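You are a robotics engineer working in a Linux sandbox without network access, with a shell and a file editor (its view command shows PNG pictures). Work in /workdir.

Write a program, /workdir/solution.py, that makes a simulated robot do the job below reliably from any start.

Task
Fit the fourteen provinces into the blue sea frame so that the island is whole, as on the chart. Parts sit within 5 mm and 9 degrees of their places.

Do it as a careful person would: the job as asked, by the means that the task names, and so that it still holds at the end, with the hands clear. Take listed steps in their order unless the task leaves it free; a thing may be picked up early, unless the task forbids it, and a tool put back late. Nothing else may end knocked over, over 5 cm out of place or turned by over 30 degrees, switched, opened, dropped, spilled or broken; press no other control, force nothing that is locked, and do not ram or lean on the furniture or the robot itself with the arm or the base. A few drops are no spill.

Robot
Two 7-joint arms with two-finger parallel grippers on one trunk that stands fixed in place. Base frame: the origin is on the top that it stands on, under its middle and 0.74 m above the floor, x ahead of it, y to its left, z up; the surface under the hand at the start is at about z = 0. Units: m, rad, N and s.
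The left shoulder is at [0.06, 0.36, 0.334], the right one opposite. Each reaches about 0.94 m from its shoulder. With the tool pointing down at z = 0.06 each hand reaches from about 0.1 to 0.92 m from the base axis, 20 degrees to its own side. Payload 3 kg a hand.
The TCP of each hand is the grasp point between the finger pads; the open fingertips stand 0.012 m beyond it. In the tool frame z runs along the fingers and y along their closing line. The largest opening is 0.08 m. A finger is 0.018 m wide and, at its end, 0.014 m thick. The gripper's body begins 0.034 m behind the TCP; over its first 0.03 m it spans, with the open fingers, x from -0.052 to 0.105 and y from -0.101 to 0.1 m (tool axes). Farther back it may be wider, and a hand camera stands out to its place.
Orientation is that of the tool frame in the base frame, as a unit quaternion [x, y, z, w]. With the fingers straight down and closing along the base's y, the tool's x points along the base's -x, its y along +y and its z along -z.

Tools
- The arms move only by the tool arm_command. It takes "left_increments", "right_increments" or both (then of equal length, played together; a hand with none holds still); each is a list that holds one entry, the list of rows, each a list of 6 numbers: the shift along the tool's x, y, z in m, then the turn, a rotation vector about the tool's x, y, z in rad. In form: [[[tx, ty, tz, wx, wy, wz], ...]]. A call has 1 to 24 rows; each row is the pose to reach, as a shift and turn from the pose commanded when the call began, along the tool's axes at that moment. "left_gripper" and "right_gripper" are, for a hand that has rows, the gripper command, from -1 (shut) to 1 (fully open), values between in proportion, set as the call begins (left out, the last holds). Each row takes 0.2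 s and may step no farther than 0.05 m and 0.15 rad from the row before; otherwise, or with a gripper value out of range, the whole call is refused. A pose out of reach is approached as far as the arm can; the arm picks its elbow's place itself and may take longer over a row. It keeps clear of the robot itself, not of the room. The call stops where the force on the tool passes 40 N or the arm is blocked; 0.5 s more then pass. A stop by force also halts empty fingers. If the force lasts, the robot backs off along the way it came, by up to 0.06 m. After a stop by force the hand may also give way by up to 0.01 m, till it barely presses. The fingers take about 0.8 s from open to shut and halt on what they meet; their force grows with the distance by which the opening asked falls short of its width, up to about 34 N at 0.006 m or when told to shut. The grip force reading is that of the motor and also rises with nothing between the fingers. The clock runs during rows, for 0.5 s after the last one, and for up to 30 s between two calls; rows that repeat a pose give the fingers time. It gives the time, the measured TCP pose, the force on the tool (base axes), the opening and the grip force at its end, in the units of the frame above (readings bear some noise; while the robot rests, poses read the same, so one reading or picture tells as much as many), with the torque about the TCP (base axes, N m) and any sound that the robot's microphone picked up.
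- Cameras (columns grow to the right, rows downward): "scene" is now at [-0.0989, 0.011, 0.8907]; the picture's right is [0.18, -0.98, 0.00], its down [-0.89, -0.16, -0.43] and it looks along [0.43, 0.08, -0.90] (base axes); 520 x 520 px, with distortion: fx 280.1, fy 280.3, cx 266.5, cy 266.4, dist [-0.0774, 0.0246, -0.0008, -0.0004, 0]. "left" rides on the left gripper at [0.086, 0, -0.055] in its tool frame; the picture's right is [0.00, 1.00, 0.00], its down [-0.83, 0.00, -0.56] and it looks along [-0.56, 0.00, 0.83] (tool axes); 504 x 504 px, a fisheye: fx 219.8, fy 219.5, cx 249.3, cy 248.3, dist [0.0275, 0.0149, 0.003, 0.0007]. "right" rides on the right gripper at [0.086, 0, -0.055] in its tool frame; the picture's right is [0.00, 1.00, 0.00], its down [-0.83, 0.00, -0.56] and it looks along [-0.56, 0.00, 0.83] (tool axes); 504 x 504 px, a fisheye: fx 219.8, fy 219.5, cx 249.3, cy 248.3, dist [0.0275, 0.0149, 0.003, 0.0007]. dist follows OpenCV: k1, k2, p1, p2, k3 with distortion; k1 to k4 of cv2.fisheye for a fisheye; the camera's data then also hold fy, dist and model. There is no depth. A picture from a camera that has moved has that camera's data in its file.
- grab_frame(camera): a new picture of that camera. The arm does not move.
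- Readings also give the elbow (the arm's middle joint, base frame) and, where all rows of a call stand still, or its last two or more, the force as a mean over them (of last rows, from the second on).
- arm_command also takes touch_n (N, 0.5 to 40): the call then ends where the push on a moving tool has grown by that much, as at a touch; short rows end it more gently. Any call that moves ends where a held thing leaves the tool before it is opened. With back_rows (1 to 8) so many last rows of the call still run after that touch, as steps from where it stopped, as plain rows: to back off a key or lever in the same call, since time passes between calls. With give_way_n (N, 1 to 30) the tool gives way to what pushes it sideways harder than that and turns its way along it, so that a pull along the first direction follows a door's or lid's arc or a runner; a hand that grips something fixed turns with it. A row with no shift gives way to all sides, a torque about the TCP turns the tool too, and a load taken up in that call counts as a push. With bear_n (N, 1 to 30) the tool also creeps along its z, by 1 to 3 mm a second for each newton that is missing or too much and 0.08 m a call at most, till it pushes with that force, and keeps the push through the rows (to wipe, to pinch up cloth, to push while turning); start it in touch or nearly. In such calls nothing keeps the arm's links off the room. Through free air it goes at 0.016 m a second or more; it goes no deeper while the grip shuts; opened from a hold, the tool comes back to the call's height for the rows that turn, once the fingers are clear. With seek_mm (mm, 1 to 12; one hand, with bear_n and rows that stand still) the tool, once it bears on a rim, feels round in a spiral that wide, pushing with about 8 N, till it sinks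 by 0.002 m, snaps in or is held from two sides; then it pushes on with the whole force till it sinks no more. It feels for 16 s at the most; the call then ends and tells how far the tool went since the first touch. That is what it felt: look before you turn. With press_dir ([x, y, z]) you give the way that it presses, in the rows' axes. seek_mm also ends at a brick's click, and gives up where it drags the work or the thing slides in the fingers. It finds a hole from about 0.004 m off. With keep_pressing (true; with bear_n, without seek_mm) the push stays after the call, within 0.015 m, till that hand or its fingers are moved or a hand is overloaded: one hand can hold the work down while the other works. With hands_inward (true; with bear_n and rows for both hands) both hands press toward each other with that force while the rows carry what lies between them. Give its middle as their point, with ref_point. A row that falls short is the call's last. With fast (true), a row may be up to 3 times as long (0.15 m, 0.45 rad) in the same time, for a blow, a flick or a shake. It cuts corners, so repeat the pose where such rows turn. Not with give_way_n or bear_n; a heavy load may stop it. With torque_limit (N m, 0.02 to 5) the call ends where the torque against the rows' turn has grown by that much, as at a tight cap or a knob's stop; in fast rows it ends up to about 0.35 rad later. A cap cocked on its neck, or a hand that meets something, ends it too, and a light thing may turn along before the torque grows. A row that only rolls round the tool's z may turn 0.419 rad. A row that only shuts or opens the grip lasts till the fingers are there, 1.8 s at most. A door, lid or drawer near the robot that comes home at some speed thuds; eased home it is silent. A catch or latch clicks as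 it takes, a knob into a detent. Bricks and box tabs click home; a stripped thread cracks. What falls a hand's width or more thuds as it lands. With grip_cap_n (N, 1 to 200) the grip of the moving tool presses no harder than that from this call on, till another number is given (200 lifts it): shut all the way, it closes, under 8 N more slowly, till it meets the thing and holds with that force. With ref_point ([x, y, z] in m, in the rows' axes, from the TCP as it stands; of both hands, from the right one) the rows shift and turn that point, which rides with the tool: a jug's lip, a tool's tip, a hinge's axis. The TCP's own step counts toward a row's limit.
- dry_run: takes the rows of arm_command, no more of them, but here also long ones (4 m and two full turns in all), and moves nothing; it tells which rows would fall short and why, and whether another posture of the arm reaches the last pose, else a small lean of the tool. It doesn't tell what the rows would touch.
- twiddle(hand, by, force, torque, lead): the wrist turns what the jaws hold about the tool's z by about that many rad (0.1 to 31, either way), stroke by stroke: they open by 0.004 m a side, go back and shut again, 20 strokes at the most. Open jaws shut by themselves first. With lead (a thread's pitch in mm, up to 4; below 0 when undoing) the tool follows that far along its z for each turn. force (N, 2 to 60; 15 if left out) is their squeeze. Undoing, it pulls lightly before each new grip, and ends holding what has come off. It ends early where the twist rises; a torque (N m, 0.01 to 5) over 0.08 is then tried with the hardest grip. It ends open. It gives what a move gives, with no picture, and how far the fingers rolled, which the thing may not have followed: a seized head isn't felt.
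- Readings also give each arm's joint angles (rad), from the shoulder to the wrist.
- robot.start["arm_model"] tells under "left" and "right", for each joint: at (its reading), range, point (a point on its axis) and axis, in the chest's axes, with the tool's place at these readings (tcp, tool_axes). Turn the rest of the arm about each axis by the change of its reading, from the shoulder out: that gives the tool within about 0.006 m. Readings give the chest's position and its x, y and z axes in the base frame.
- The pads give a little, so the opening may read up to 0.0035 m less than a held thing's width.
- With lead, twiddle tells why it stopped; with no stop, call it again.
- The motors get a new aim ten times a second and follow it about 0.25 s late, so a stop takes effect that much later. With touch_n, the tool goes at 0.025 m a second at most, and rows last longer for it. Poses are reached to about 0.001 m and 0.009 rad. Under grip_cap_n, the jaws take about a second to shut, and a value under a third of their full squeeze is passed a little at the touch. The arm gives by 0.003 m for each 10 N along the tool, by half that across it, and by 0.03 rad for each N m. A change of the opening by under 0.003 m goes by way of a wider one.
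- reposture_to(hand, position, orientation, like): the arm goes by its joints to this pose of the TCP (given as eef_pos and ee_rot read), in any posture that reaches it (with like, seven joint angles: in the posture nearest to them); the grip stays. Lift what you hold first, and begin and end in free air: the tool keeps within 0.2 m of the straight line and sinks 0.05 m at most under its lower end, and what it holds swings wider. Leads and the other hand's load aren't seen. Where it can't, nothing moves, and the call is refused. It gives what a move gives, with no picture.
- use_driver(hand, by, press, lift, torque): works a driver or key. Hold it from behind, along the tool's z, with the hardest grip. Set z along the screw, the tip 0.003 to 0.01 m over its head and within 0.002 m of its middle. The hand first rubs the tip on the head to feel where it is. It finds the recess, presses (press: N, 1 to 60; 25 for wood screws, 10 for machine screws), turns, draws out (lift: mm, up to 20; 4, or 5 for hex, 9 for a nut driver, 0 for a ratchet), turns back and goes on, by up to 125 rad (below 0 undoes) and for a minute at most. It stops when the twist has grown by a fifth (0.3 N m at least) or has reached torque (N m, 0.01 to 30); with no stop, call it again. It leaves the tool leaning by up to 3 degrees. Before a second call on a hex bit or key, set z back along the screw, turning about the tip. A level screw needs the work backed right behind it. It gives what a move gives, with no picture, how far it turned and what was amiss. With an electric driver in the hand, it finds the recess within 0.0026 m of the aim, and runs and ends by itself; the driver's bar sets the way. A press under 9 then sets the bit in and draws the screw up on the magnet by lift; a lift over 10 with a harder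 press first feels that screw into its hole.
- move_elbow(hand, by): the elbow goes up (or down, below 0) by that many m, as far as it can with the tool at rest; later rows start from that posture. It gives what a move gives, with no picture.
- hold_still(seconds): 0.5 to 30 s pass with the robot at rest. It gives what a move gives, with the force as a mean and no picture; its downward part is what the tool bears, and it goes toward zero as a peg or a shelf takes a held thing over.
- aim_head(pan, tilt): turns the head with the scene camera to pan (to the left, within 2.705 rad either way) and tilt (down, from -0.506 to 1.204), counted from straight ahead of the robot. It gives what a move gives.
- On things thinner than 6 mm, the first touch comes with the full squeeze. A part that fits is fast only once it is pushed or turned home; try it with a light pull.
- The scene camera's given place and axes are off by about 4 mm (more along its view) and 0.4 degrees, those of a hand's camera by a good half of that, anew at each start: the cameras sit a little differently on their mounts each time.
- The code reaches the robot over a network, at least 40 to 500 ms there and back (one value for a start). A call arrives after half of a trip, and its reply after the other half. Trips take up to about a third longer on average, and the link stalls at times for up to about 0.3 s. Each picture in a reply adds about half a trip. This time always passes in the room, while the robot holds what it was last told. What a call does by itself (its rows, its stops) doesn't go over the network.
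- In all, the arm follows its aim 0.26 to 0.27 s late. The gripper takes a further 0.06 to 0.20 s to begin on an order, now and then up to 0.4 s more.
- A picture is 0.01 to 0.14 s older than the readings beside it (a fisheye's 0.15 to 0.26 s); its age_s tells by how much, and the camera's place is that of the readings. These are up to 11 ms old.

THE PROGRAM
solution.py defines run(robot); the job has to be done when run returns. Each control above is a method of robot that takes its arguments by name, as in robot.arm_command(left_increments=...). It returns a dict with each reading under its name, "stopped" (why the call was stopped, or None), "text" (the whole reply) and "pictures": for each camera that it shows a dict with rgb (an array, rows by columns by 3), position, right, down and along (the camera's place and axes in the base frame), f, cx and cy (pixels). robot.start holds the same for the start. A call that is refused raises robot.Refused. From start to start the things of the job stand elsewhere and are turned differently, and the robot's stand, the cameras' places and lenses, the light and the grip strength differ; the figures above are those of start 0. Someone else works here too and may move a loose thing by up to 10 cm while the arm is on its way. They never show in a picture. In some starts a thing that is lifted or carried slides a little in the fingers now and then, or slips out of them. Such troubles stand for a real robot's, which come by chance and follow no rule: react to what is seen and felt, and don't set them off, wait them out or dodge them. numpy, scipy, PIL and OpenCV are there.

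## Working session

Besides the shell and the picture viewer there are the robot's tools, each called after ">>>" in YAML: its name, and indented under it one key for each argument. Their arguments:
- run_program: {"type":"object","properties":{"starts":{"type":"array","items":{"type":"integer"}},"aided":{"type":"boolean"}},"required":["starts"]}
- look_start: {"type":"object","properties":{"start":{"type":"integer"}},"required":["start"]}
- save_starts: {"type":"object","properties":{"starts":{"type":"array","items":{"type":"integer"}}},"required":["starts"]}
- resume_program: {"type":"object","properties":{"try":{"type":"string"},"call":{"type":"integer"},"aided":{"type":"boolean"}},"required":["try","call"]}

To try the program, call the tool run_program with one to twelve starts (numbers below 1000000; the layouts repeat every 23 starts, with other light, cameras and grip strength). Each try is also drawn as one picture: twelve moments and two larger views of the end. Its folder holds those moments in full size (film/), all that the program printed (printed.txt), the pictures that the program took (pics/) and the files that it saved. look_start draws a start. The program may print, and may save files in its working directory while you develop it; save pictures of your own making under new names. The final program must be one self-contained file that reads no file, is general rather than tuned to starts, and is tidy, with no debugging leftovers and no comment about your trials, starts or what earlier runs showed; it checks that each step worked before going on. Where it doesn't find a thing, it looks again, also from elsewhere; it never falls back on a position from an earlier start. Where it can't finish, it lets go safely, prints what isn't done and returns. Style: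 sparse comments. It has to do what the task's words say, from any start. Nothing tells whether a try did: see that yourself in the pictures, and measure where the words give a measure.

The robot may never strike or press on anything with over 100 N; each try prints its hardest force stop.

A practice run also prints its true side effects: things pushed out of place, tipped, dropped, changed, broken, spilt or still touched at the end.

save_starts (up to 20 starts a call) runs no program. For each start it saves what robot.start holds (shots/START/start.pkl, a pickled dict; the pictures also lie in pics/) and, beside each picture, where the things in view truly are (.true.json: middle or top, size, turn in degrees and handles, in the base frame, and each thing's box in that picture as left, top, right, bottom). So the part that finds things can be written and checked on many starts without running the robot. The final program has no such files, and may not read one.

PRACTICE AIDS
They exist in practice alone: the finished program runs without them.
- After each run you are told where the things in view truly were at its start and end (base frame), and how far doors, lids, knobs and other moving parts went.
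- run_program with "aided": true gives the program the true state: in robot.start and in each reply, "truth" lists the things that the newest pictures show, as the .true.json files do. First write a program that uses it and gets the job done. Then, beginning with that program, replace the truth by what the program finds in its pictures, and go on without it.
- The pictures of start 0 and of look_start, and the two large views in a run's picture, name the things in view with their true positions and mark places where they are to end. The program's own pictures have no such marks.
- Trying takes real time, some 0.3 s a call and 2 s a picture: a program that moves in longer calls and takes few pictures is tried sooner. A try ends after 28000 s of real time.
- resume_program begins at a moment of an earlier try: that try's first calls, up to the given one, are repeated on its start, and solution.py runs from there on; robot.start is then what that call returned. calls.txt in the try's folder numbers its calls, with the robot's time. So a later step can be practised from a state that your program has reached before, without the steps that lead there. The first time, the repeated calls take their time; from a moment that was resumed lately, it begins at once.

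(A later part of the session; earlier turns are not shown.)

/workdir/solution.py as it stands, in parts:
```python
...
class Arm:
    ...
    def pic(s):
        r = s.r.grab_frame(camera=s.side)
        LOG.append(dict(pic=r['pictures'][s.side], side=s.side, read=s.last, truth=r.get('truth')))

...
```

View /workdir/dev/m0.png

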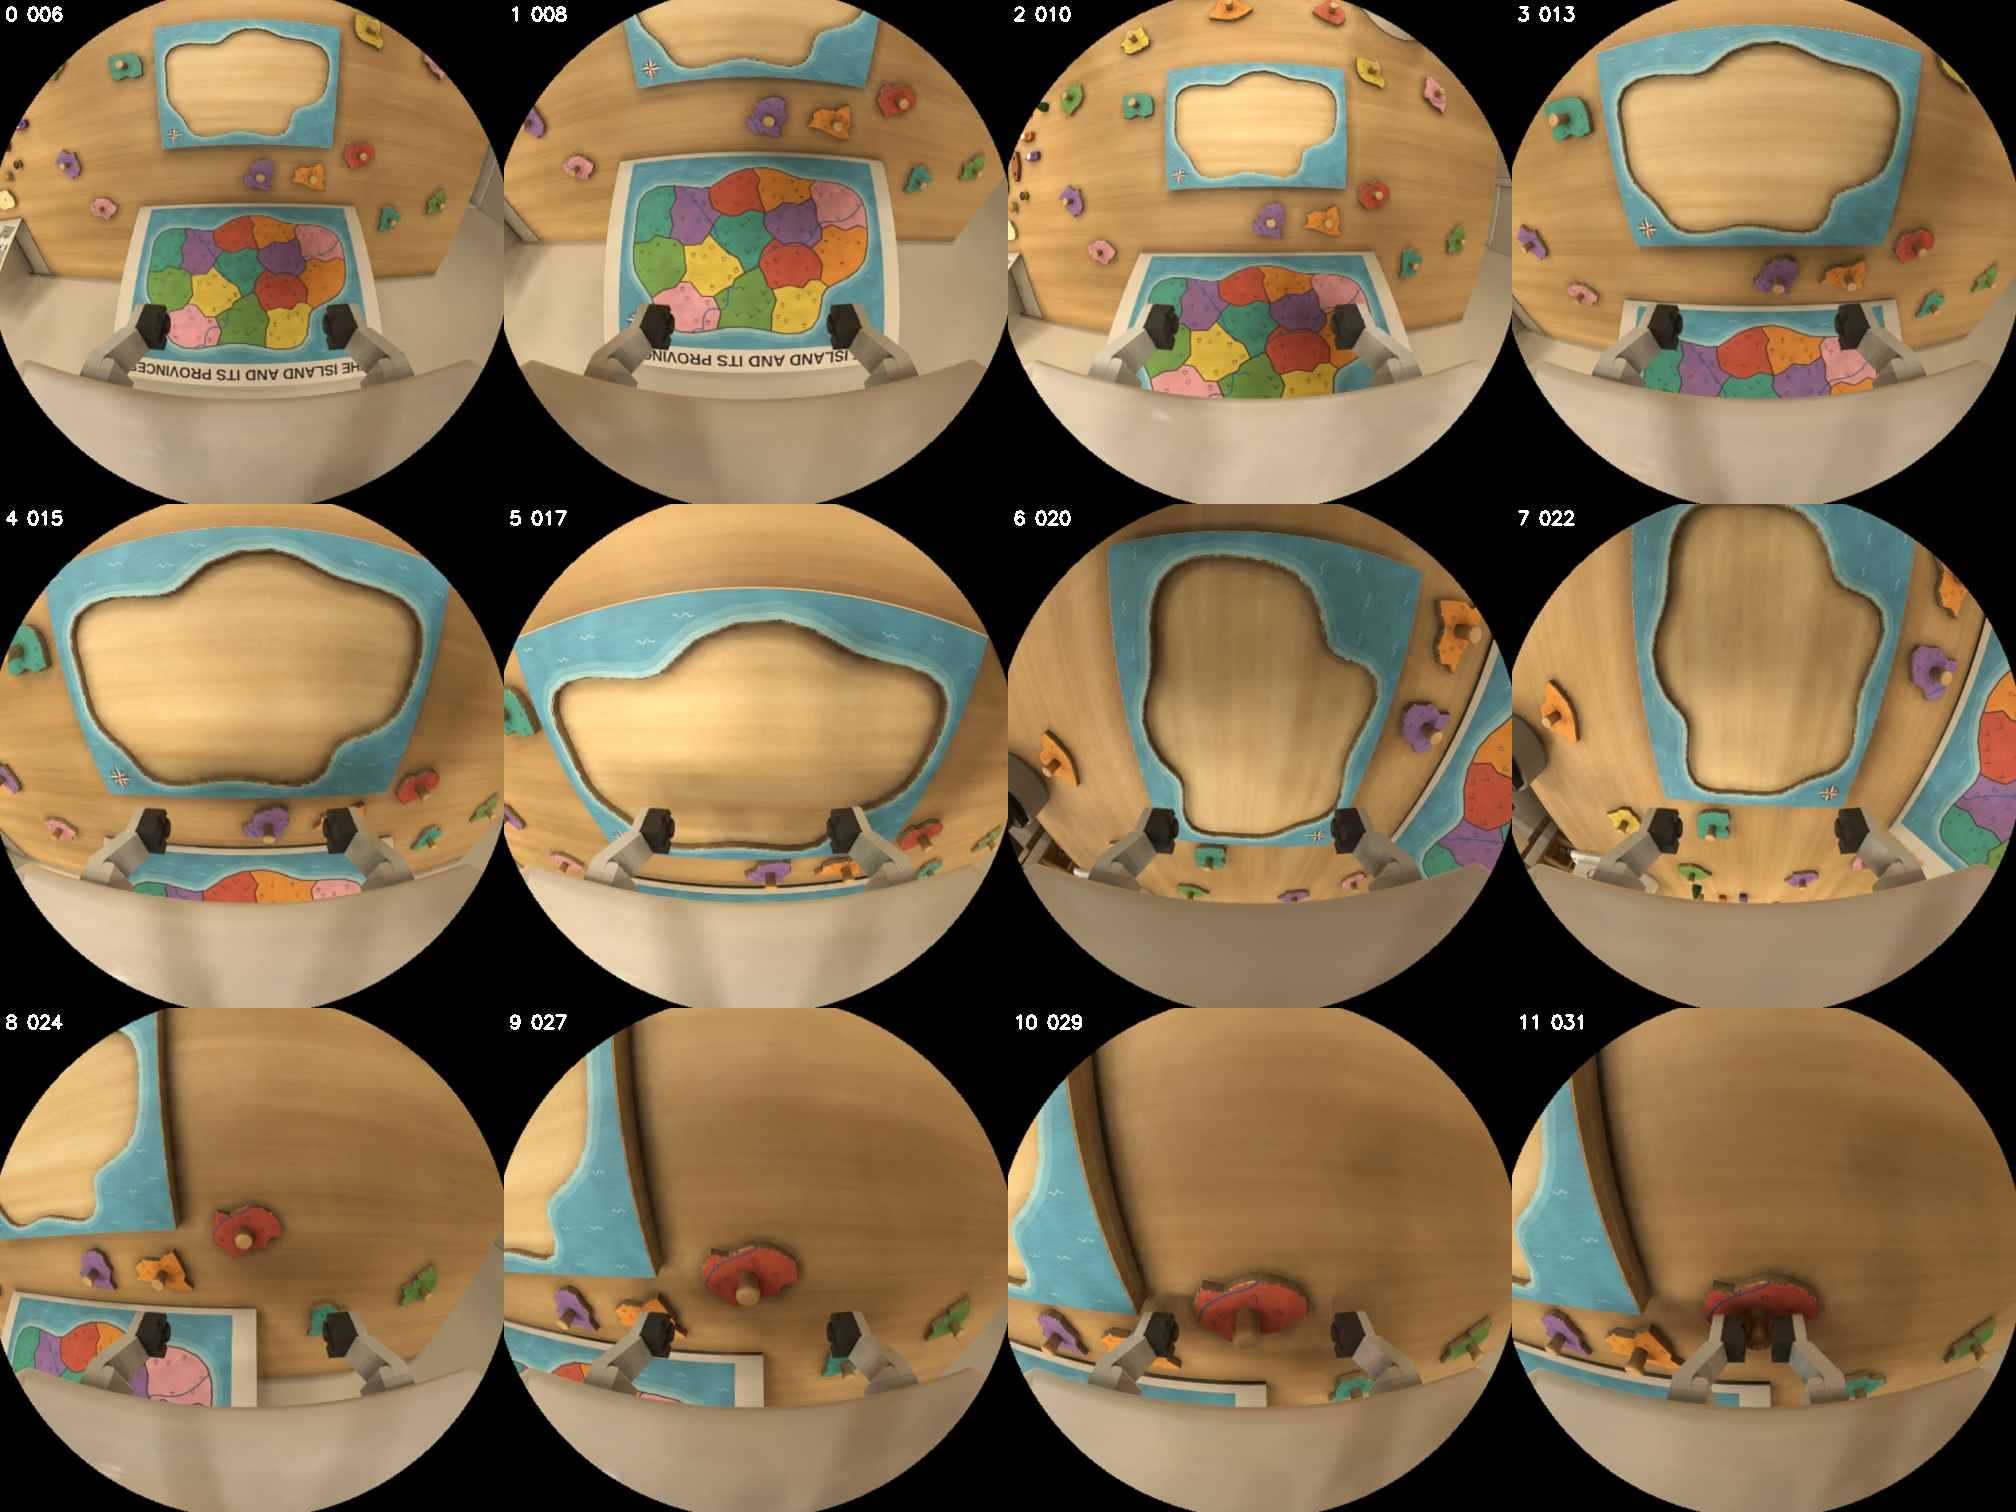

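View /workdir/dev/m1.png

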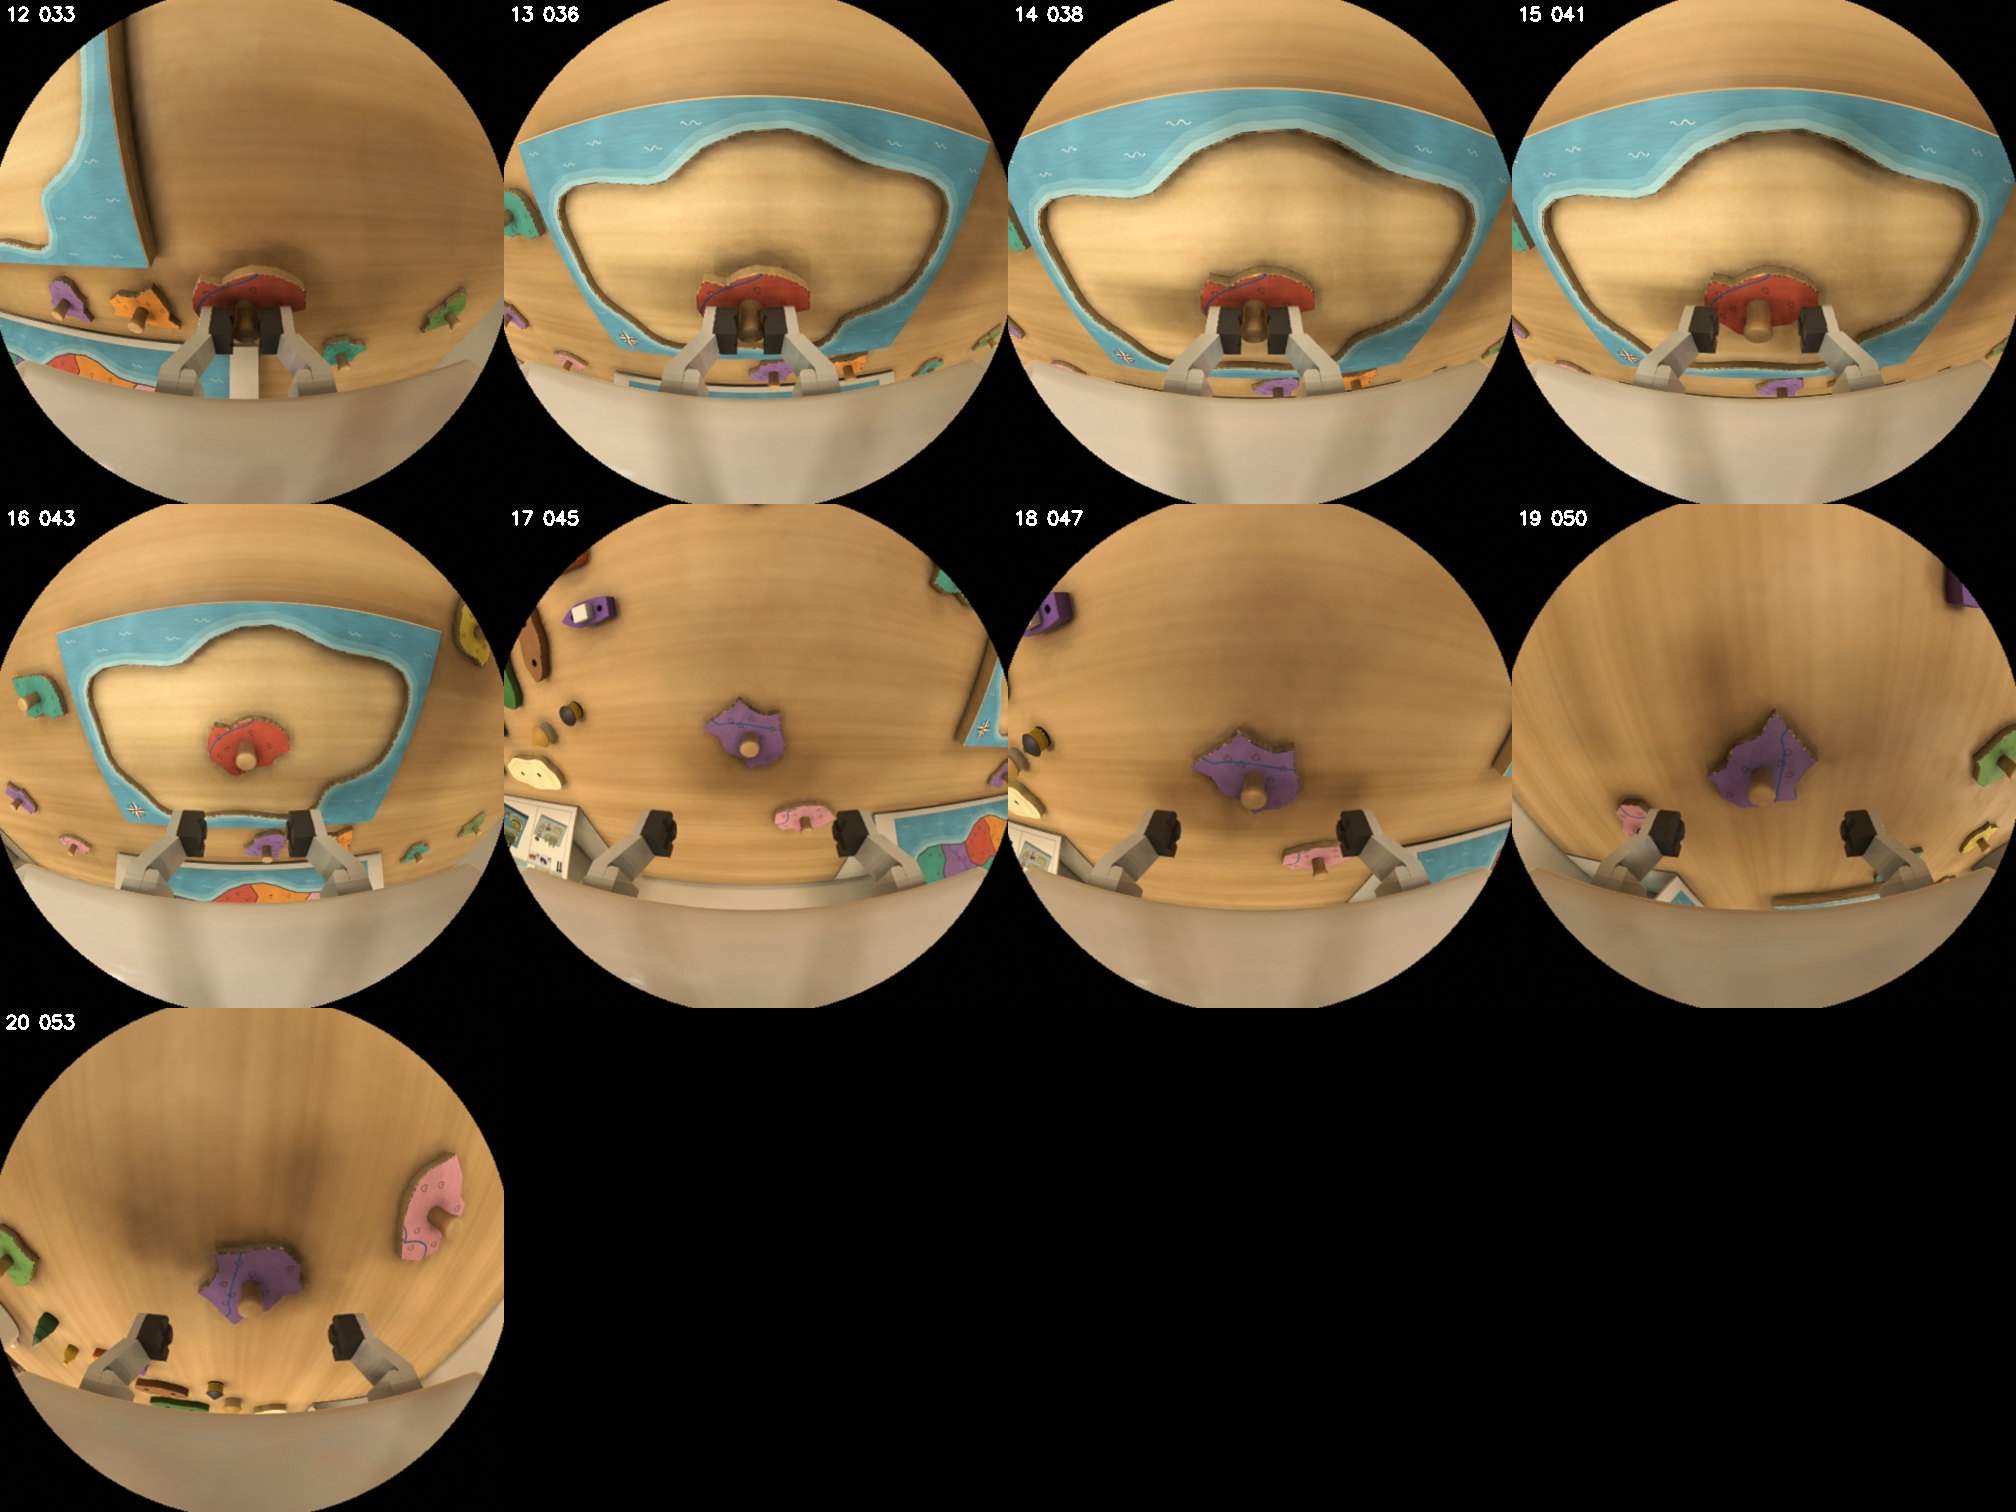

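```bash
cd /workdir; cat > dev/geo.py <<'E'
import numpy as np, cv2, pickle
from scipy.spatial.transform import Rotation as Rot
np.set_printoptions(precision=4, suppress=True, linewidth=160)
def project(pic, P, pos=None, Rc=None):
    pos = pic['position'] if pos is None else pos
    Rc = np.array([pic['right'], pic['down'], pic['along']]) if Rc is None else Rc
    q = (P - pos) @ Rc.T
    k = pic['dist']
    if pic['model'] == 'fisheye':
        r = np.hypot(q[..., 0], q[..., 1]) + 1e-12
        t = np.arctan2(r, q[..., 2]); t2 = t * t
        s = t * (1 + t2 * (k[0] + t2 * (k[1] + t2 * (k[2] + t2 * k[3])))) / r
        x, y = q[..., 0] * s, q[..., 1] * s
    else:
        a, b = q[..., 0] / q[..., 2], q[..., 1] / q[..., 2]; r2 = a * a + b * b
        g = 1 + r2 * (k[0] + r2 * (k[1] + r2 * k[4]))
        x = a * g + 2 * k[2] * a * b + k[3] * (r2 + 2 * a * a); y = b * g + k[2] * (r2 + 2 * b * b) + 2 * k[3] * a * b
    return np.stack([pic['f'] * x + pic['cx'], pic['fy'] * y + pic['cy']], -1)
def ortho(pic, o, ex, ey, w, h, res, **kw):
    u, v = np.meshgrid((np.arange(int(w / res)) + .5) * res - w / 2, h / 2 - (np.arange(int(h / res)) + .5) * res)
    P = np.array(o) + u[..., None] * np.array(ex) + v[..., None] * np.array(ey)
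    m = project(pic, P, **kw).astype(np.float32)
    return cv2.remap(pic['rgb'], m[..., 0], m[..., 1], cv2.INTER_CUBIC)
E
python3 - <<'E'
import sys; sys.path.insert(0,'dev')
from geo import *
L=pickle.load(open('runs/005_start0/log.pkl','rb'))
P=[l for l in L if 'pic' in l]
for l in P:
    s=l['side'];p=l['pic'];R=Rot.from_quat(l['read'][s+'_ee_rot']).as_matrix();t=np.array(l['read'][s+'_eef_pos'])
    print(s,R.T@(p['position']-t),R.T@p['right'],R.T@p['down'],R.T@p['along'], p['position'])
z=lambda i,x,y,w,h,k:cv2.resize(P[i]['pic']['rgb'][y:y+h,x:x+w,::-1],None,fx=k,fy=k,interpolation=cv2.INTER_CUBIC)
a=np.hstack([z(10,170,240,150,120,5),z(15,170,240,150,120,5)])
b=np.hstack([z(19,170,190,150,120,5),z(14,250,80,150,120,5)])
cv2.imwrite('dev/m0.png',np.vstack([a,b]))
E
```

```text
left [ 0.0856 -0.0001 -0.0548] [0.0002 1.     0.0014] [-0.8266  0.001  -0.5628] [-0.5628 -0.0011  0.8266] [0.3931 0.0901 0.3763]
left [ 0.0856 -0.0002 -0.0544] [-0.0011  1.     -0.001 ] [-0.8263 -0.0015 -0.5631] [-0.5632  0.0003  0.8263] [0.402  0.0895 0.2982]
left [ 0.0857 -0.0002 -0.0549] [ 0.      1.     -0.0006] [-0.8266 -0.0004 -0.5629] [-0.5629  0.0005  0.8266] [0.4338 0.0894 0.3479]
left [ 0.0856 -0.0004 -0.0545] [-0.0006  1.      0.0005] [-0.8267 -0.0002 -0.5627] [-0.5627 -0.0008  0.8267] [0.3133 0.0899 0.2034]
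left [ 0.0856 -0.0002 -0.0545] [-0.0001  1.      0.0003] [-0.8261  0.0001 -0.5634] [-0.5634 -0.0004  0.8261] [0.2946 0.0898 0.1527]
left [ 0.0856 -0.0002 -0.0545] [-0.0003  1.      0.0004] [-0.8269  0.     -0.5624] [-0.5624 -0.0005  0.8269] [0.2515 0.091  0.1139]
left [ 0.0852 -0.     -0.0546] [ 0.0018  1.     -0.0018] [-0.8261  0.0004 -0.5635] [-0.5634  0.0025  0.8261] [0.3314 0.1752 0.1546]
left [ 0.0853  0.0002 -0.0545] [-0.0001  1.      0.0004] [-0.8267  0.0002 -0.5626] [-0.5627 -0.0004  0.8268] [0.3299 0.126  0.1758]
left [ 0.0856 -0.0004 -0.0545] [-0.      1.     -0.0007] [-0.8261 -0.0003 -0.5637] [-0.5637  0.0005  0.8261] [0.3559 0.2903 0.1768]
left [ 0.0854 -0.0006 -0.0547] [-0.0001  1.     -0.0003] [-0.8262 -0.0002 -0.5634] [-0.5634  0.0002  0.8262] [0.354  0.289  0.1151]
left [ 0.0859 -0.0004 -0.0543] [ 0.0014  1.     -0.0002] [-0.8262  0.0011 -0.5633] [-0.5633  0.0009  0.8262] [0.3541 0.291  0.0832]
left [ 0.0859 -0.0003 -0.0544] [ 0.  1. -0.] [-0.8262 -0.0001 -0.5634] [-0.5634 -0.      0.8262] [0.3542 0.2909 0.0832]
left [ 0.0859 -0.0003 -0.0545] [ 0.0002  1.     -0.0002] [-0.826   0.     -0.5637] [-0.5637  0.0003  0.826 ] [0.3555 0.2902 0.1147]
left [ 0.0857 -0.0001 -0.0544] [-0.0002  1.      0.0005] [-0.8261  0.0001 -0.5634] [-0.5634 -0.0005  0.8261] [0.2465 0.0883 0.1137]
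left [ 0.0855 -0.0005 -0.0543] [ 0.0004  1.     -0.    ] [-0.8262  0.0004 -0.5634] [-0.5634  0.0002  0.8262] [0.2477 0.0884 0.0939]
left [ 0.0855 -0.0005 -0.0543] [ 0.0003  1.     -0.    ] [-0.8262  0.0002 -0.5634] [-0.5634  0.0001  0.8262] [0.2477 0.0884 0.0938]
left [ 0.0858 -0.0004 -0.0545] [ 0.0007  1.     -0.0001] [-0.8262  0.0005 -0.5634] [-0.5634  0.0005  0.8262] [0.2491 0.0889 0.1535]
right [ 0.0855 -0.0002 -0.0551] [0.0003 1.     0.0004] [-0.8265  0.0005 -0.563 ] [-0.563  -0.0001  0.8265] [ 0.3482 -0.2667  0.1594]
right [ 0.0858 -0.0008 -0.0551] [0.0003 1.     0.0004] [-0.8264  0.0005 -0.5631] [-0.5631 -0.0002  0.8264] [ 0.349  -0.2679  0.1086]
right [ 0.0861  0.0001 -0.055 ] [-0.0005  0.9999  0.0013] [-0.826   0.0003 -0.5637] [-0.5636 -0.0014  0.826 ] [ 0.4309 -0.3522  0.1061]
right [ 0.0856 -0.0004 -0.0552] [ 0.0011  1.0001 -0.001 ] [-0.8273  0.0003 -0.5617] [-0.5617  0.0014  0.8273] [ 0.4304 -0.1811  0.1057]
```

View /workdir/dev/m0.png

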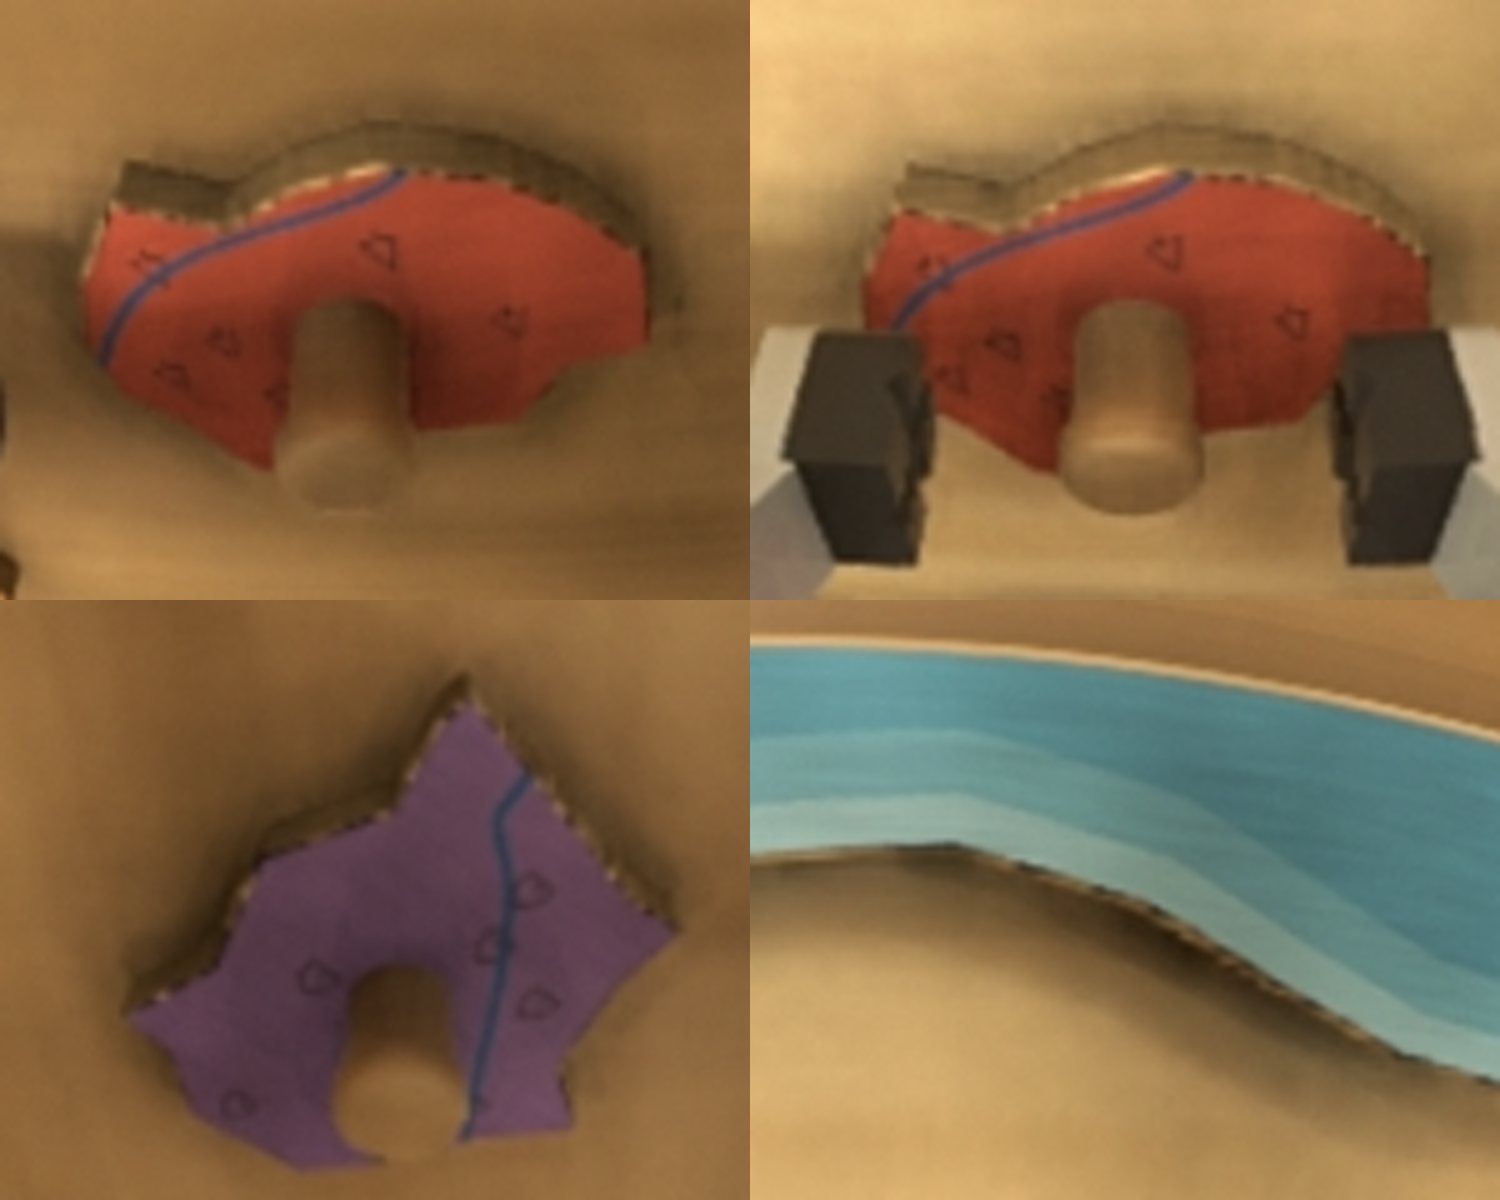

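```bash
cd /workdir; cat > dev/truth.py <<'E'
import json,numpy as np
def truth(s):
    T={}
    for c in ['scene','left','right']:
        for x in json.load(open(f'/workdir/shots/{s%23}/pics/000_{c}.true.json'))['things']:
            T[(x['name'],tuple(x['size']))]=x
    return list(T.values())
E
python3 - <<'E'
import sys; sys.path.insert(0,'dev')
from geo import *
from truth import *
for s in range(23):
    out=[]
    for x in truth(s):
        if 'prov' in x['name']:
            p=np.array(x['centre'][:2]); dl=np.hypot(*(p-[.06,.36])); dr=np.hypot(*(p-[.06,-.36])); dm=np.hypot(*p)
            if min(dl,dr)<0.2 or dm<0.13 or (min(dl,dr)<0.29 and max(dl,dr)>0.75): out.append(f'({p[0]:.2f},{p[1]:.2f} L{dl:.3f} R{dr:.3f})')
    print(s,' '.join(out))
def fk(m,q):
    R=np.array(m['tool_axes']).T; p=np.array(m['tcp'])
    for i in range(6,-1,-1):
        Q=Rot.from_rotvec(np.array(m['axis'][i])*(q[i]-m['at'][i])).as_matrix()
        p=Q@(p-m['point'][i])+m['point'][i]; R=Q@R
    return p+[0,0,0.334],R
d=pickle.load(open('shots/0/start.pkl','rb'))
L=pickle.load(open('runs/005_start0/log.pkl','rb'))
for l in L[::3]:
    if 'pic' in l: l=l['read']
    for s in ['left','right']:
        p,R=fk(d['arm_model'][s],l[s+'_joint angles'])
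        print(s,(p-l[s+'_eef_pos'])*1000,end='  ')
    print()
for s in range(0,23,3):
    d=pickle.load(open(f'shots/{s}/start.pkl','rb'))
    for h in ['left','right']:
        p=d['pictures'][h];R=Rot.from_quat(d[h+'_ee_rot']).as_matrix();t=np.array(d[h+'_eef_pos'])
        print(h,R.T@(p['position']-t),R.T@p['along'],p['f'],p['fy'],p['cx'],p['cy'],p['dist'],end=' | ')
    print(d['pictures']['scene']['f'],d['pictures']['scene']['cx'],d['arm_model']['left']['axis'][0],d['arm_model']['left']['range'][6],d['arm_model']['right']['range'][6])
E
```

```text
0 (0.23,0.28 L0.184 R0.666) (0.12,0.04 L0.321 R0.408) (0.23,0.43 L0.188 R0.808) (0.11,0.22 L0.149 R0.582)
1 (0.26,0.54 L0.268 R0.920) (0.16,0.47 L0.148 R0.838) (0.05,0.51 L0.153 R0.873) (0.07,0.19 L0.174 R0.546) (0.11,-0.06 L0.419 R0.309)
2 (0.34,0.38 L0.285 R0.792) (0.24,0.33 L0.186 R0.710) (0.15,-0.23 L0.598 R0.158) (0.26,0.54 L0.262 R0.916)
3 (0.23,0.31 L0.177 R0.690) (0.27,-0.42 L0.811 R0.218)
4 (0.21,0.29 L0.164 R0.663) (0.08,0.59 L0.235 R0.954)
5 (0.23,-0.41 L0.784 R0.176) (0.09,0.07 L0.293 R0.429) (0.14,-0.22 L0.585 R0.163)
6 (0.12,0.23 L0.140 R0.597) (0.07,-0.22 L0.583 R0.137) (0.27,0.51 L0.256 R0.897) (0.21,0.23 L0.196 R0.607)
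7 (0.14,0.57 L0.228 R0.936) (0.17,0.44 L0.140 R0.810) (0.10,0.23 L0.132 R0.594)
8 (0.29,0.41 L0.237 R0.806) (0.20,-0.36 L0.737 R0.140) (0.22,-0.27 L0.646 R0.184)
9 (0.14,-0.21 L0.571 R0.173) (0.16,0.26 L0.143 R0.623) (0.13,0.02 L0.349 R0.384)
10 (0.24,0.40 L0.187 R0.778) (0.22,-0.27 L0.653 R0.179) (0.31,0.49 L0.280 R0.885)
11 (0.10,0.47 L0.118 R0.832) (0.22,0.51 L0.219 R0.884)
12 (0.17,0.25 L0.152 R0.619) (0.28,0.45 L0.241 R0.843) (0.17,0.54 L0.213 R0.907)
13 (0.17,0.27 L0.141 R0.639) (0.28,-0.45 L0.843 R0.241)
14 (0.31,0.38 L0.254 R0.786)
15 (0.14,0.24 L0.150 R0.603) (0.12,-0.02 L0.386 R0.346) (0.33,0.34 L0.269 R0.750) (0.16,-0.27 L0.638 R0.133)
16 (0.20,-0.38 L0.750 R0.143) (0.09,-0.16 L0.525 R0.198)
17 (0.04,-0.19 L0.547 R0.176) (0.06,0.24 L0.121 R0.599)
18 (0.18,0.30 L0.139 R0.671) (0.14,-0.24 L0.607 R0.145)
19 
20 (0.21,0.24 L0.192 R0.620) (0.23,0.46 L0.201 R0.840) (0.30,0.35 L0.237 R0.751)
21 (0.22,0.55 L0.252 R0.928) (0.19,0.46 L0.162 R0.827) (0.20,0.35 L0.143 R0.727)
22 (0.20,0.29 L0.152 R0.669) (0.07,0.22 L0.141 R0.579) (0.13,-0.23 L0.595 R0.147)
left [-0.3051 -0.1963  0.2794]  right [-0.2405 -0.2437 -0.0263]  
left [-0.3411 -0.2146 -0.0249]  right [ 0.1216 -0.0136  0.3931]  
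left [-0.1453  0.0091 -0.2733]  right [ 0.1216 -0.1136  0.3931]  
left [ 0.5967 -0.6617  0.5693]  right [ 0.1216 -0.1136  0.3931]  
left [-0.195   0.0665 -0.0039]  right [ 0.1216 -0.1136  0.3931]  
left [ 0.624  -0.1751  0.3538]  right [ 0.1216 -0.1136  0.3931]  
left [-0.2204 -0.4368  0.1511]  right [0.1216 0.0864 0.4931]  
left [-0.0795 -0.4866  0.1596]  right [ 0.1216 -0.1136  0.3931]  
left [-0.4912 -0.5737 -0.2065]  right [ 0.0216 -0.0136  0.3931]  
left [ 0.0951 -0.4222  0.3591]  right [ 0.0567 -0.1198 -0.2997]  
left [-0.3741  0.6447 -0.5587]  right [ 0.0567 -0.1198 -0.2997]  
left [ 0.1281 -0.331   0.3262]  right [ 0.1216 -0.1136  0.3931]  
left [-0.4025  0.1512 -0.2393]  right [ 0.0567 -0.2198 -0.2997]  
left [-0.7755  0.5622 -0.4155]  right [-0.3104  0.5006  0.1444]  
left [-1.2171  0.0143 -0.3155]  right [0.4879 0.4633 0.3482]  
left [ 0.0858 -0.0004 -0.0546] [-0.5629  0.0001  0.8265] 219.8 219.5 249.3 248.3 [0.0275 0.0149 0.003  0.0007] | right [ 0.086  -0.0003 -0.0551] [-0.5634 -0.0003  0.8262] 219.8 219.5 249.3 248.3 [0.0275 0.0149 0.003  0.0007] | 280.1 266.5 [0.0, 0.0, -1.0] [-3.64774, 2.07694] [-3.64774, 2.07694]
left [ 0.0858 -0.0003 -0.0545] [-0.5626 -0.0001  0.8267] 219.8 219.5 249.3 248.3 [0.0275 0.0149 0.003  0.0007] | right [ 0.0862 -0.0003 -0.055 ] [-0.5626  0.      0.8267] 219.8 219.5 249.3 248.3 [0.0275 0.0149 0.003  0.0007] | 239.8 266.5 [0.0, 0.0, -1.0] [-3.64774, 2.07694] [-3.64774, 2.07694]
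left [ 0.0854  0.0004 -0.0548] [-0.5627 -0.0018  0.8266] 219.8 219.5 249.3 248.3 [0.0275 0.0149 0.003  0.0007] | right [ 0.085   0.0005 -0.0553] [-0.5627 -0.0019  0.8266] 219.8 219.5 249.3 248.3 [0.0275 0.0149 0.003  0.0007] | 234.7 266.5 [0.0, 0.0, -1.0] [-3.64774, 2.07694] [-3.64774, 2.07694]
left [ 0.0851  0.0001 -0.0546] [-0.5616  0.0016  0.8275] 219.8 219.5 249.3 248.3 [0.0275 0.0149 0.003  0.0007] | right [ 0.0851  0.0001 -0.0552] [-0.5618  0.0009  0.8273] 219.8 219.5 249.3 248.3 [0.0275 0.0149 0.003  0.0007] | 233.0 266.5 [0.0, 0.0, -1.0] [-3.64774, 2.07694] [-3.64774, 2.07694]
left [ 0.0855 -0.0004 -0.0547] [-0.5625 -0.0003  0.8268] 219.8 219.5 249.3 248.3 [0.0275 0.0149 0.003  0.0007] | right [ 0.086  -0.0005 -0.0553] [-0.5625 -0.0002  0.8269] 219.8 219.5 249.3 248.3 [0.0275 0.0149 0.003  0.0007] | 247.7 266.5 [0.0, 0.0, -1.0] [-3.64774, 2.07694] [-3.64774, 2.07694]
left [ 0.0857  0.0004 -0.0545] [-0.5621  0.0009  0.827 ] 219.8 219.5 249.3 248.3 [0.0275 0.0149 0.003  0.0007] | right [ 0.0858  0.0005 -0.0549] [-0.5618  0.001   0.8272] 219.8 219.5 249.3 248.3 [0.0275 0.0149 0.003  0.0007] | 228.6 266.5 [0.0, 0.0, -1.0] [-3.64774, 2.07694] [-3.64774, 2.07694]
left [ 0.0861  0.0004 -0.0547] [-0.5632 -0.0023  0.8263] 219.8 219.5 249.3 248.3 [0.0275 0.0149 0.003  0.0007] | right [ 0.0859  0.0006 -0.0553] [-0.5629 -0.0022  0.8265] 219.8 219.5 249.3 248.3 [0.0275 0.0149 0.003  0.0007] | 275.8 266.5 [0.0, 0.0, -1.0] [-3.64774, 2.07694] [-3.64774, 2.07694]
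left [ 0.0851  0.0007 -0.0542] [-0.5622  0.      0.827 ] 219.8 219.5 249.3 248.3 [0.0275 0.0149 0.003  0.0007] | right [ 0.0851  0.     -0.0553] [-0.562   0.0009  0.8271] 219.8 219.5 249.3 248.3 [0.0275 0.0149 0.003  0.0007] | 214.7 266.5 [0.0, 0.0, -1.0] [-3.64774, 2.07694] [-3.64774, 2.07694]
```

```bash
cd /workdir; cat > dev/kin.py <<'E'
import numpy as np
from scipy.spatial.transform import Rotation as Rot
UP = np.array([0.0, 0.0, 1.0])

def unit(v):
    return v / np.maximum(np.linalg.norm(v, axis=-1, keepdims=True), 1e-12)

def dot(a, b):
    return np.sum(a * b, axis=-1)

def wrap(a):
    return (a + np.pi) % (2 * np.pi) - np.pi

def spin(axis, angle):
    k = np.cross(np.eye(3), axis)
    a = np.asarray(angle, float)[..., None, None]
    return np.eye(3) + np.sin(a) * k + (1 - np.cos(a)) * (k @ k)

def angle_about(axis, a, b):
    return np.arctan2(dot(axis, np.cross(a, b)), dot(a, b))

def hand_axes(yaw, lean=0.0):
    return spin(UP, yaw) @ np.diag([-1.0, 1.0, -1.0]) @ spin([0, 1, 0], lean)

class Chain:
    def __init__(self, model, chest):
        axis = unit(np.array(model['axis'], float))
        point = np.array(model['point']) + chest
        tcp, tool = np.array(model['tcp']) + chest, np.array(model['tool_axes']).T
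        for i in range(7):
            back = spin(axis[i], -model['at'][i])
            axis[i + 1:] = axis[i + 1:] @ back.T
            point[i + 1:] = (point[i + 1:] - point[i]) @ back.T + point[i]
            tcp, tool = back @ (tcp - point[i]) + point[i], back @ tool
        self.axis, self.point, self.tcp, self.tool = np.round(axis), point, tcp, np.round(tool)
        self.low, self.high = np.array(model['range']).T
        self.shoulder = point[0]

    def links(self, q):
        R, t = [np.broadcast_to(np.eye(3), q.shape[:-1] + (3, 3))], [np.zeros(q.shape[:-1] + (3,))]
        for i in range(7):
            turned = R[-1] @ spin(self.axis[i], q[..., i])
            t.append(t[-1] + (R[-1] - turned) @ self.point[i])
            R.append(turned)
        return R, t

    def pose(self, q):
        R, t = self.links(np.asarray(q))
        return R[7] @ self.tcp + t[7], R[7] @ self.tool

    def postures(self, p, R, q7):
        """All joint angles (..., 4, 7) with the last joint at q7; nan where out of range."""
        sign = self.axis.sum(1)
        link6 = R @ self.tool.T @ spin(self.axis[6], -q7)
        a6, a7 = link6[..., 1], link6[..., 2]
        span = p + link6 @ (self.point[4] - self.tcp) - self.shoulder
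        upper, fore = self.point[3] - self.shoulder, self.point[4] - self.point[3]
        bend = (dot(span, span) - upper @ upper - fore @ fore) / (2 * np.linalg.norm(upper) * np.linalg.norm(fore))
        out = []
        with np.errstate(invalid='ignore'):
            q4 = np.arccos(bend) + angle_about(self.axis[3], fore, upper)
            rise = (spin(self.axis[3], -q4) @ upper + fore)[..., 2]
            flat = span - a6 * dot(span, a6)[..., None]
            off = np.arccos(rise / np.linalg.norm(flat, axis=-1))[..., None]
            flat = unit(flat)
            for side in (1, -1):
                a5 = flat * np.cos(off) + side * np.cross(a6, flat) * np.sin(off)
                a4 = unit(np.cross(span, a5))
                a3 = a5 * np.cos(q4)[..., None] - np.cross(a4, a5) * np.sin(q4)[..., None]
                for lean in (1, -1):
                    a2 = lean * unit(np.cross(UP, a3))
                    q = [np.arctan2(-a2[..., 0], a2[..., 1]), angle_about(a2, UP, a3), angle_about(a3, a2, a4), q4,
                         angle_about(a5, a4, a6), angle_about(a6, a5, a7)]
                    out.append(np.stack(np.broadcast_arrays(*[a * s for a, s in zip(q, sign)], q7), -1))
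            q = np.stack(out, -2)
            q[~((q > self.low) & (q < self.high)).all(-1)] = np.nan
        return q
E
python3 - <<'E'
import sys; sys.path.insert(0,'dev')
from geo import *
from kin import *
d=pickle.load(open('shots/0/start.pkl','rb'))
for s in ['left','right']:
    c=Chain(d['arm_model'][s],np.array(d['chest position']))
    print(c.axis,c.point,c.tcp,c.tool,sep='\n')
    q=np.array(d[s+'_joint angles']); p,R=c.pose(q); print(p,d[s+'_eef_pos'])
    print(c.postures(p,R,np.array(q[6])),q)
    Q=np.random.uniform(c.low,c.high,(2000,7)); Q[:,3]=np.random.uniform(0.6,3,2000); p,R=c.pose(Q)
    S=c.postures(p,R,Q[:,6]); e=np.nanmin(np.nan_to_num(np.abs(S-Q[:,None]).max(-1),nan=9),1); print(np.percentile(e,[50,90,99]))
E
```

```text
[[ 0.  0. -1.]
 [ 0.  1.  0.]
 [-0. -0. -1.]
 [ 0.  1.  0.]
 [-0. -0. -1.]
 [ 0.  1.  0.]
 [-0.  0. -1.]]
[[ 0.0599  0.3599  0.3341]
 [ 0.0599  0.3599  0.3341]
 [ 0.0599  0.3599  0.6501]
 [ 0.1424  0.3599  0.6502]
 [ 0.06    0.3599  1.0342]
 [ 0.06    0.3599  1.0342]
 [-0.0281  0.3599  1.1412]]
[-0.0281  0.36    1.2412]
[[ 1.  0.  0.]
 [-0.  1. -0.]
 [-0.  0.  1.]]
[0.5017 0.2372 0.278 ] [0.5021, 0.2376, 0.2776]
[[    nan     nan     nan     nan     nan     nan     nan]
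 [ 0.1379 -0.1991  0.1312  2.4421  0.0331  0.897   0.246 ]
 [    nan     nan     nan     nan     nan     nan     nan]
 [    nan     nan     nan     nan     nan     nan     nan]] [ 0.138 -0.199  0.131  2.442  0.033  0.897  0.246]
[0.0008 0.0068 1.2984]
[[ 0.  0.  1.]
 [-0.  1.  0.]
 [ 0.  0.  1.]
 [-0.  1.  0.]
 [ 0. -0.  1.]
 [-0.  1. -0.]
 [ 0. -0.  1.]]
[[ 0.0599 -0.3601  0.3341]
 [ 0.0599 -0.3601  0.3341]
 [ 0.0599 -0.3601  0.6501]
 [ 0.1425 -0.3601  0.6501]
 [ 0.06   -0.3601  1.0341]
 [ 0.06   -0.3601  1.0341]
 [-0.028  -0.3601  1.141 ]]
[-0.028  -0.3601  1.241 ]
[[ 1. -0.  0.]
 [ 0.  1. -0.]
 [-0.  0.  1.]]
[ 0.6532 -0.2409  0.2524] [0.6535, -0.2405, 0.2523]
[[ 0.1192  0.253   0.0838  1.95   -0.0259  0.941   0.216 ]
 [    nan     nan     nan     nan     nan     nan     nan]
 [    nan     nan     nan     nan     nan     nan     nan]
 [    nan     nan     nan     nan     nan     nan     nan]] [ 0.119  0.253  0.084  1.95  -0.026  0.941  0.216]
[0.0002 0.0013 0.014 ]
```

```bash
cd /workdir; cat > dev/exp3.py <<'E'
import time, pickle
np.set_printoptions(precision=4, suppress=True, linewidth=200)
LOG = []
class Arm:
    def __init__(s, robot, side):
        s.r, s.side = robot, side
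        s.c = Chain(robot.start['arm_model'][side], np.array(robot.start['chest position']))
        s.take(robot.start)
    def take(s, r):
        s.last = r
        s.p = np.array(r[s.side + '_eef_pos']); s.R = Rot.from_quat(r[s.side + '_ee_rot']).as_matrix(); s.q = np.array(r[s.side + '_joint angles'])
    def rep(s, r, p, R, tag, t0, c0):
        s.take(r)
        print(tag, s.side, np.array(p), 'err', (s.p - p) * 1000, 'rot', Rot.from_matrix(s.R @ R.T).as_rotvec(), r['stopped'], s.q, 'real %.1f sim %.1f' % (time.time() - t0, r['clock'] - c0))
    def move(s, p, R, hold=0, step=0.045, **kw):
        t0, c0 = time.time(), CL[0]
        d = s.R.T @ (np.array(p) - s.p); w = Rot.from_matrix(s.R.T @ R).as_rotvec()
        n = int(max(1, np.ceil(np.linalg.norm(d) / step), np.ceil(np.linalg.norm(w) / 0.14)))
        rows = [list(d * (i + 1) / n) + list(w * (i + 1) / n) for i in range(n)]
        rows += rows[-1:] * min(hold, 24 - n)
        r = s.r.arm_command(**{s.side + '_increments': [rows]}, **kw)
        s.rep(r, p, R, 'move', t0, c0); CL[0] = r['clock']
    def go(s, p, R, q5=None):
        t0, c0 = time.time(), CL[0]
        Q = s.c.postures(np.array(p), R, np.arange(-3.6, 2.05, 0.02)).reshape(-1, 7); Q = Q[~np.isnan(Q[:, 0])]
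        cost = np.abs(Q - s.q).sum(1) + 2 * np.abs(Q[:, 2]) + (0 if q5 is None else 10 * np.abs(Q[:, 4] - q5))
        q = Q[np.argmin(cost)]
        try:
            r = s.r.reposture_to(hand=s.side, position=list(p), orientation=list(Rot.from_matrix(R).as_quat()), like=list(q))
        except s.r.Refused as e:
            print('refused', p, q, e); return
        s.rep(r, p, R, 'go', t0, c0); CL[0] = r['clock']; print('    dq', s.q - q, [l for l in r['text'].split('\n') if ':' not in l or l.split(':')[0] not in r])
    def pic(s):
        r = s.r.grab_frame(camera=s.side)
        LOG.append(dict(pic=r['pictures'][s.side], side=s.side, read=s.last, truth=r.get('truth')))
CL = [0]
def run(robot):
    L, R = Arm(robot, 'left'), Arm(robot, 'right')
    H = hand_axes
    R.go([0.45, -0.3, 0.3], H(0))
    L.go([0.42, 0.09, 0.2], H(0))
    L.go([0.337, 0.09, 0.07], H(0))
    for i in range(3): L.move([0.337, 0.09, 0.07], H(0))
    for i in range(3): L.move([0.337, 0.09, 0.045], H(0))
    for i in range(3): L.move([0.338, 0.09, 0.045], H(0))
    for i in range(3): L.move([0.338, 0.0905, 0.045], H(0.01))
    L.move([0.338, 0.0905, 0.07], H(0.01))
    L.move([0.338, 0.0905, 0.045], H(0.01), step=0.005)
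    L.move([0.338, 0.0905, 0.07], H(0.01), step=0.005)
    L.go([0.45, 0.25, 0.07], H(0.5))
    L.go([0.35, 0.05, 0.07], H(-1.5))
    L.go([0.35, 0.05, 0.05], H(-1.5))
    L.go([0.35, 0.05, 0.2], H(0))
    L.go([0.35, 0.15, 0.25], H(0)); L.pic()
    # right camera looks at the left hand
    def looking(pos, at):
        z = unit(np.array(at) - pos); y = unit(np.cross(UP, z)); x = np.cross(y, z)
        return np.array([x, y, z]).T
    for pos, at in (([0.33, -0.12, 0.3], [0.35, 0.15, 0.1]),):
        Rl = looking(np.array(pos), at)
        R.go(pos, H(1.57, -1.0)); R.pic()
    L.go([0.35, 0.15, 0.25], H(-1.57)); R.pic()
    L.move([0.35, 0.15, 0.25], H(-1.57), left_gripper=-0.4, hold=5); R.pic()
    R.go([0.35, -0.25, 0.2], H(0))
    L.go([0.45, 0.45, 0.25], H(0))
    R.go([0.25, -0.05, 0.2], H(0)); R.pic()
    R.go([0.25, 0.1, 0.2], H(1.57)); R.pic()
    R.go([0.25, 0.1, 0.15], H(2.4)); R.pic()
    R.go([0.22, -0.05, 0.15], H(3.14)); R.pic()
    R.go([0.35, -0.25, 0.2], H(0))
    L.go([0.3, 0.5, 0.1], H(0.5))
    L.go([0.26, 0.44, 0.1], H(0.4), q5=2.5); L.pic()
    L.go([0.235, 0.429, 0.06], H(0.4), q5=2.5); L.pic()
    L.move([0.235, 0.429, 0.04], H(0.4))
    L.move([0.235, 0.429, 0.06], H(0.4))
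    L.move([0.32, 0.46, 0.06], H(0.4))
    pickle.dump(LOG, open('log.pkl', 'wb'))
E
cat dev/kin.py dev/exp3.py > solution.py
```

```text
(no output)
```

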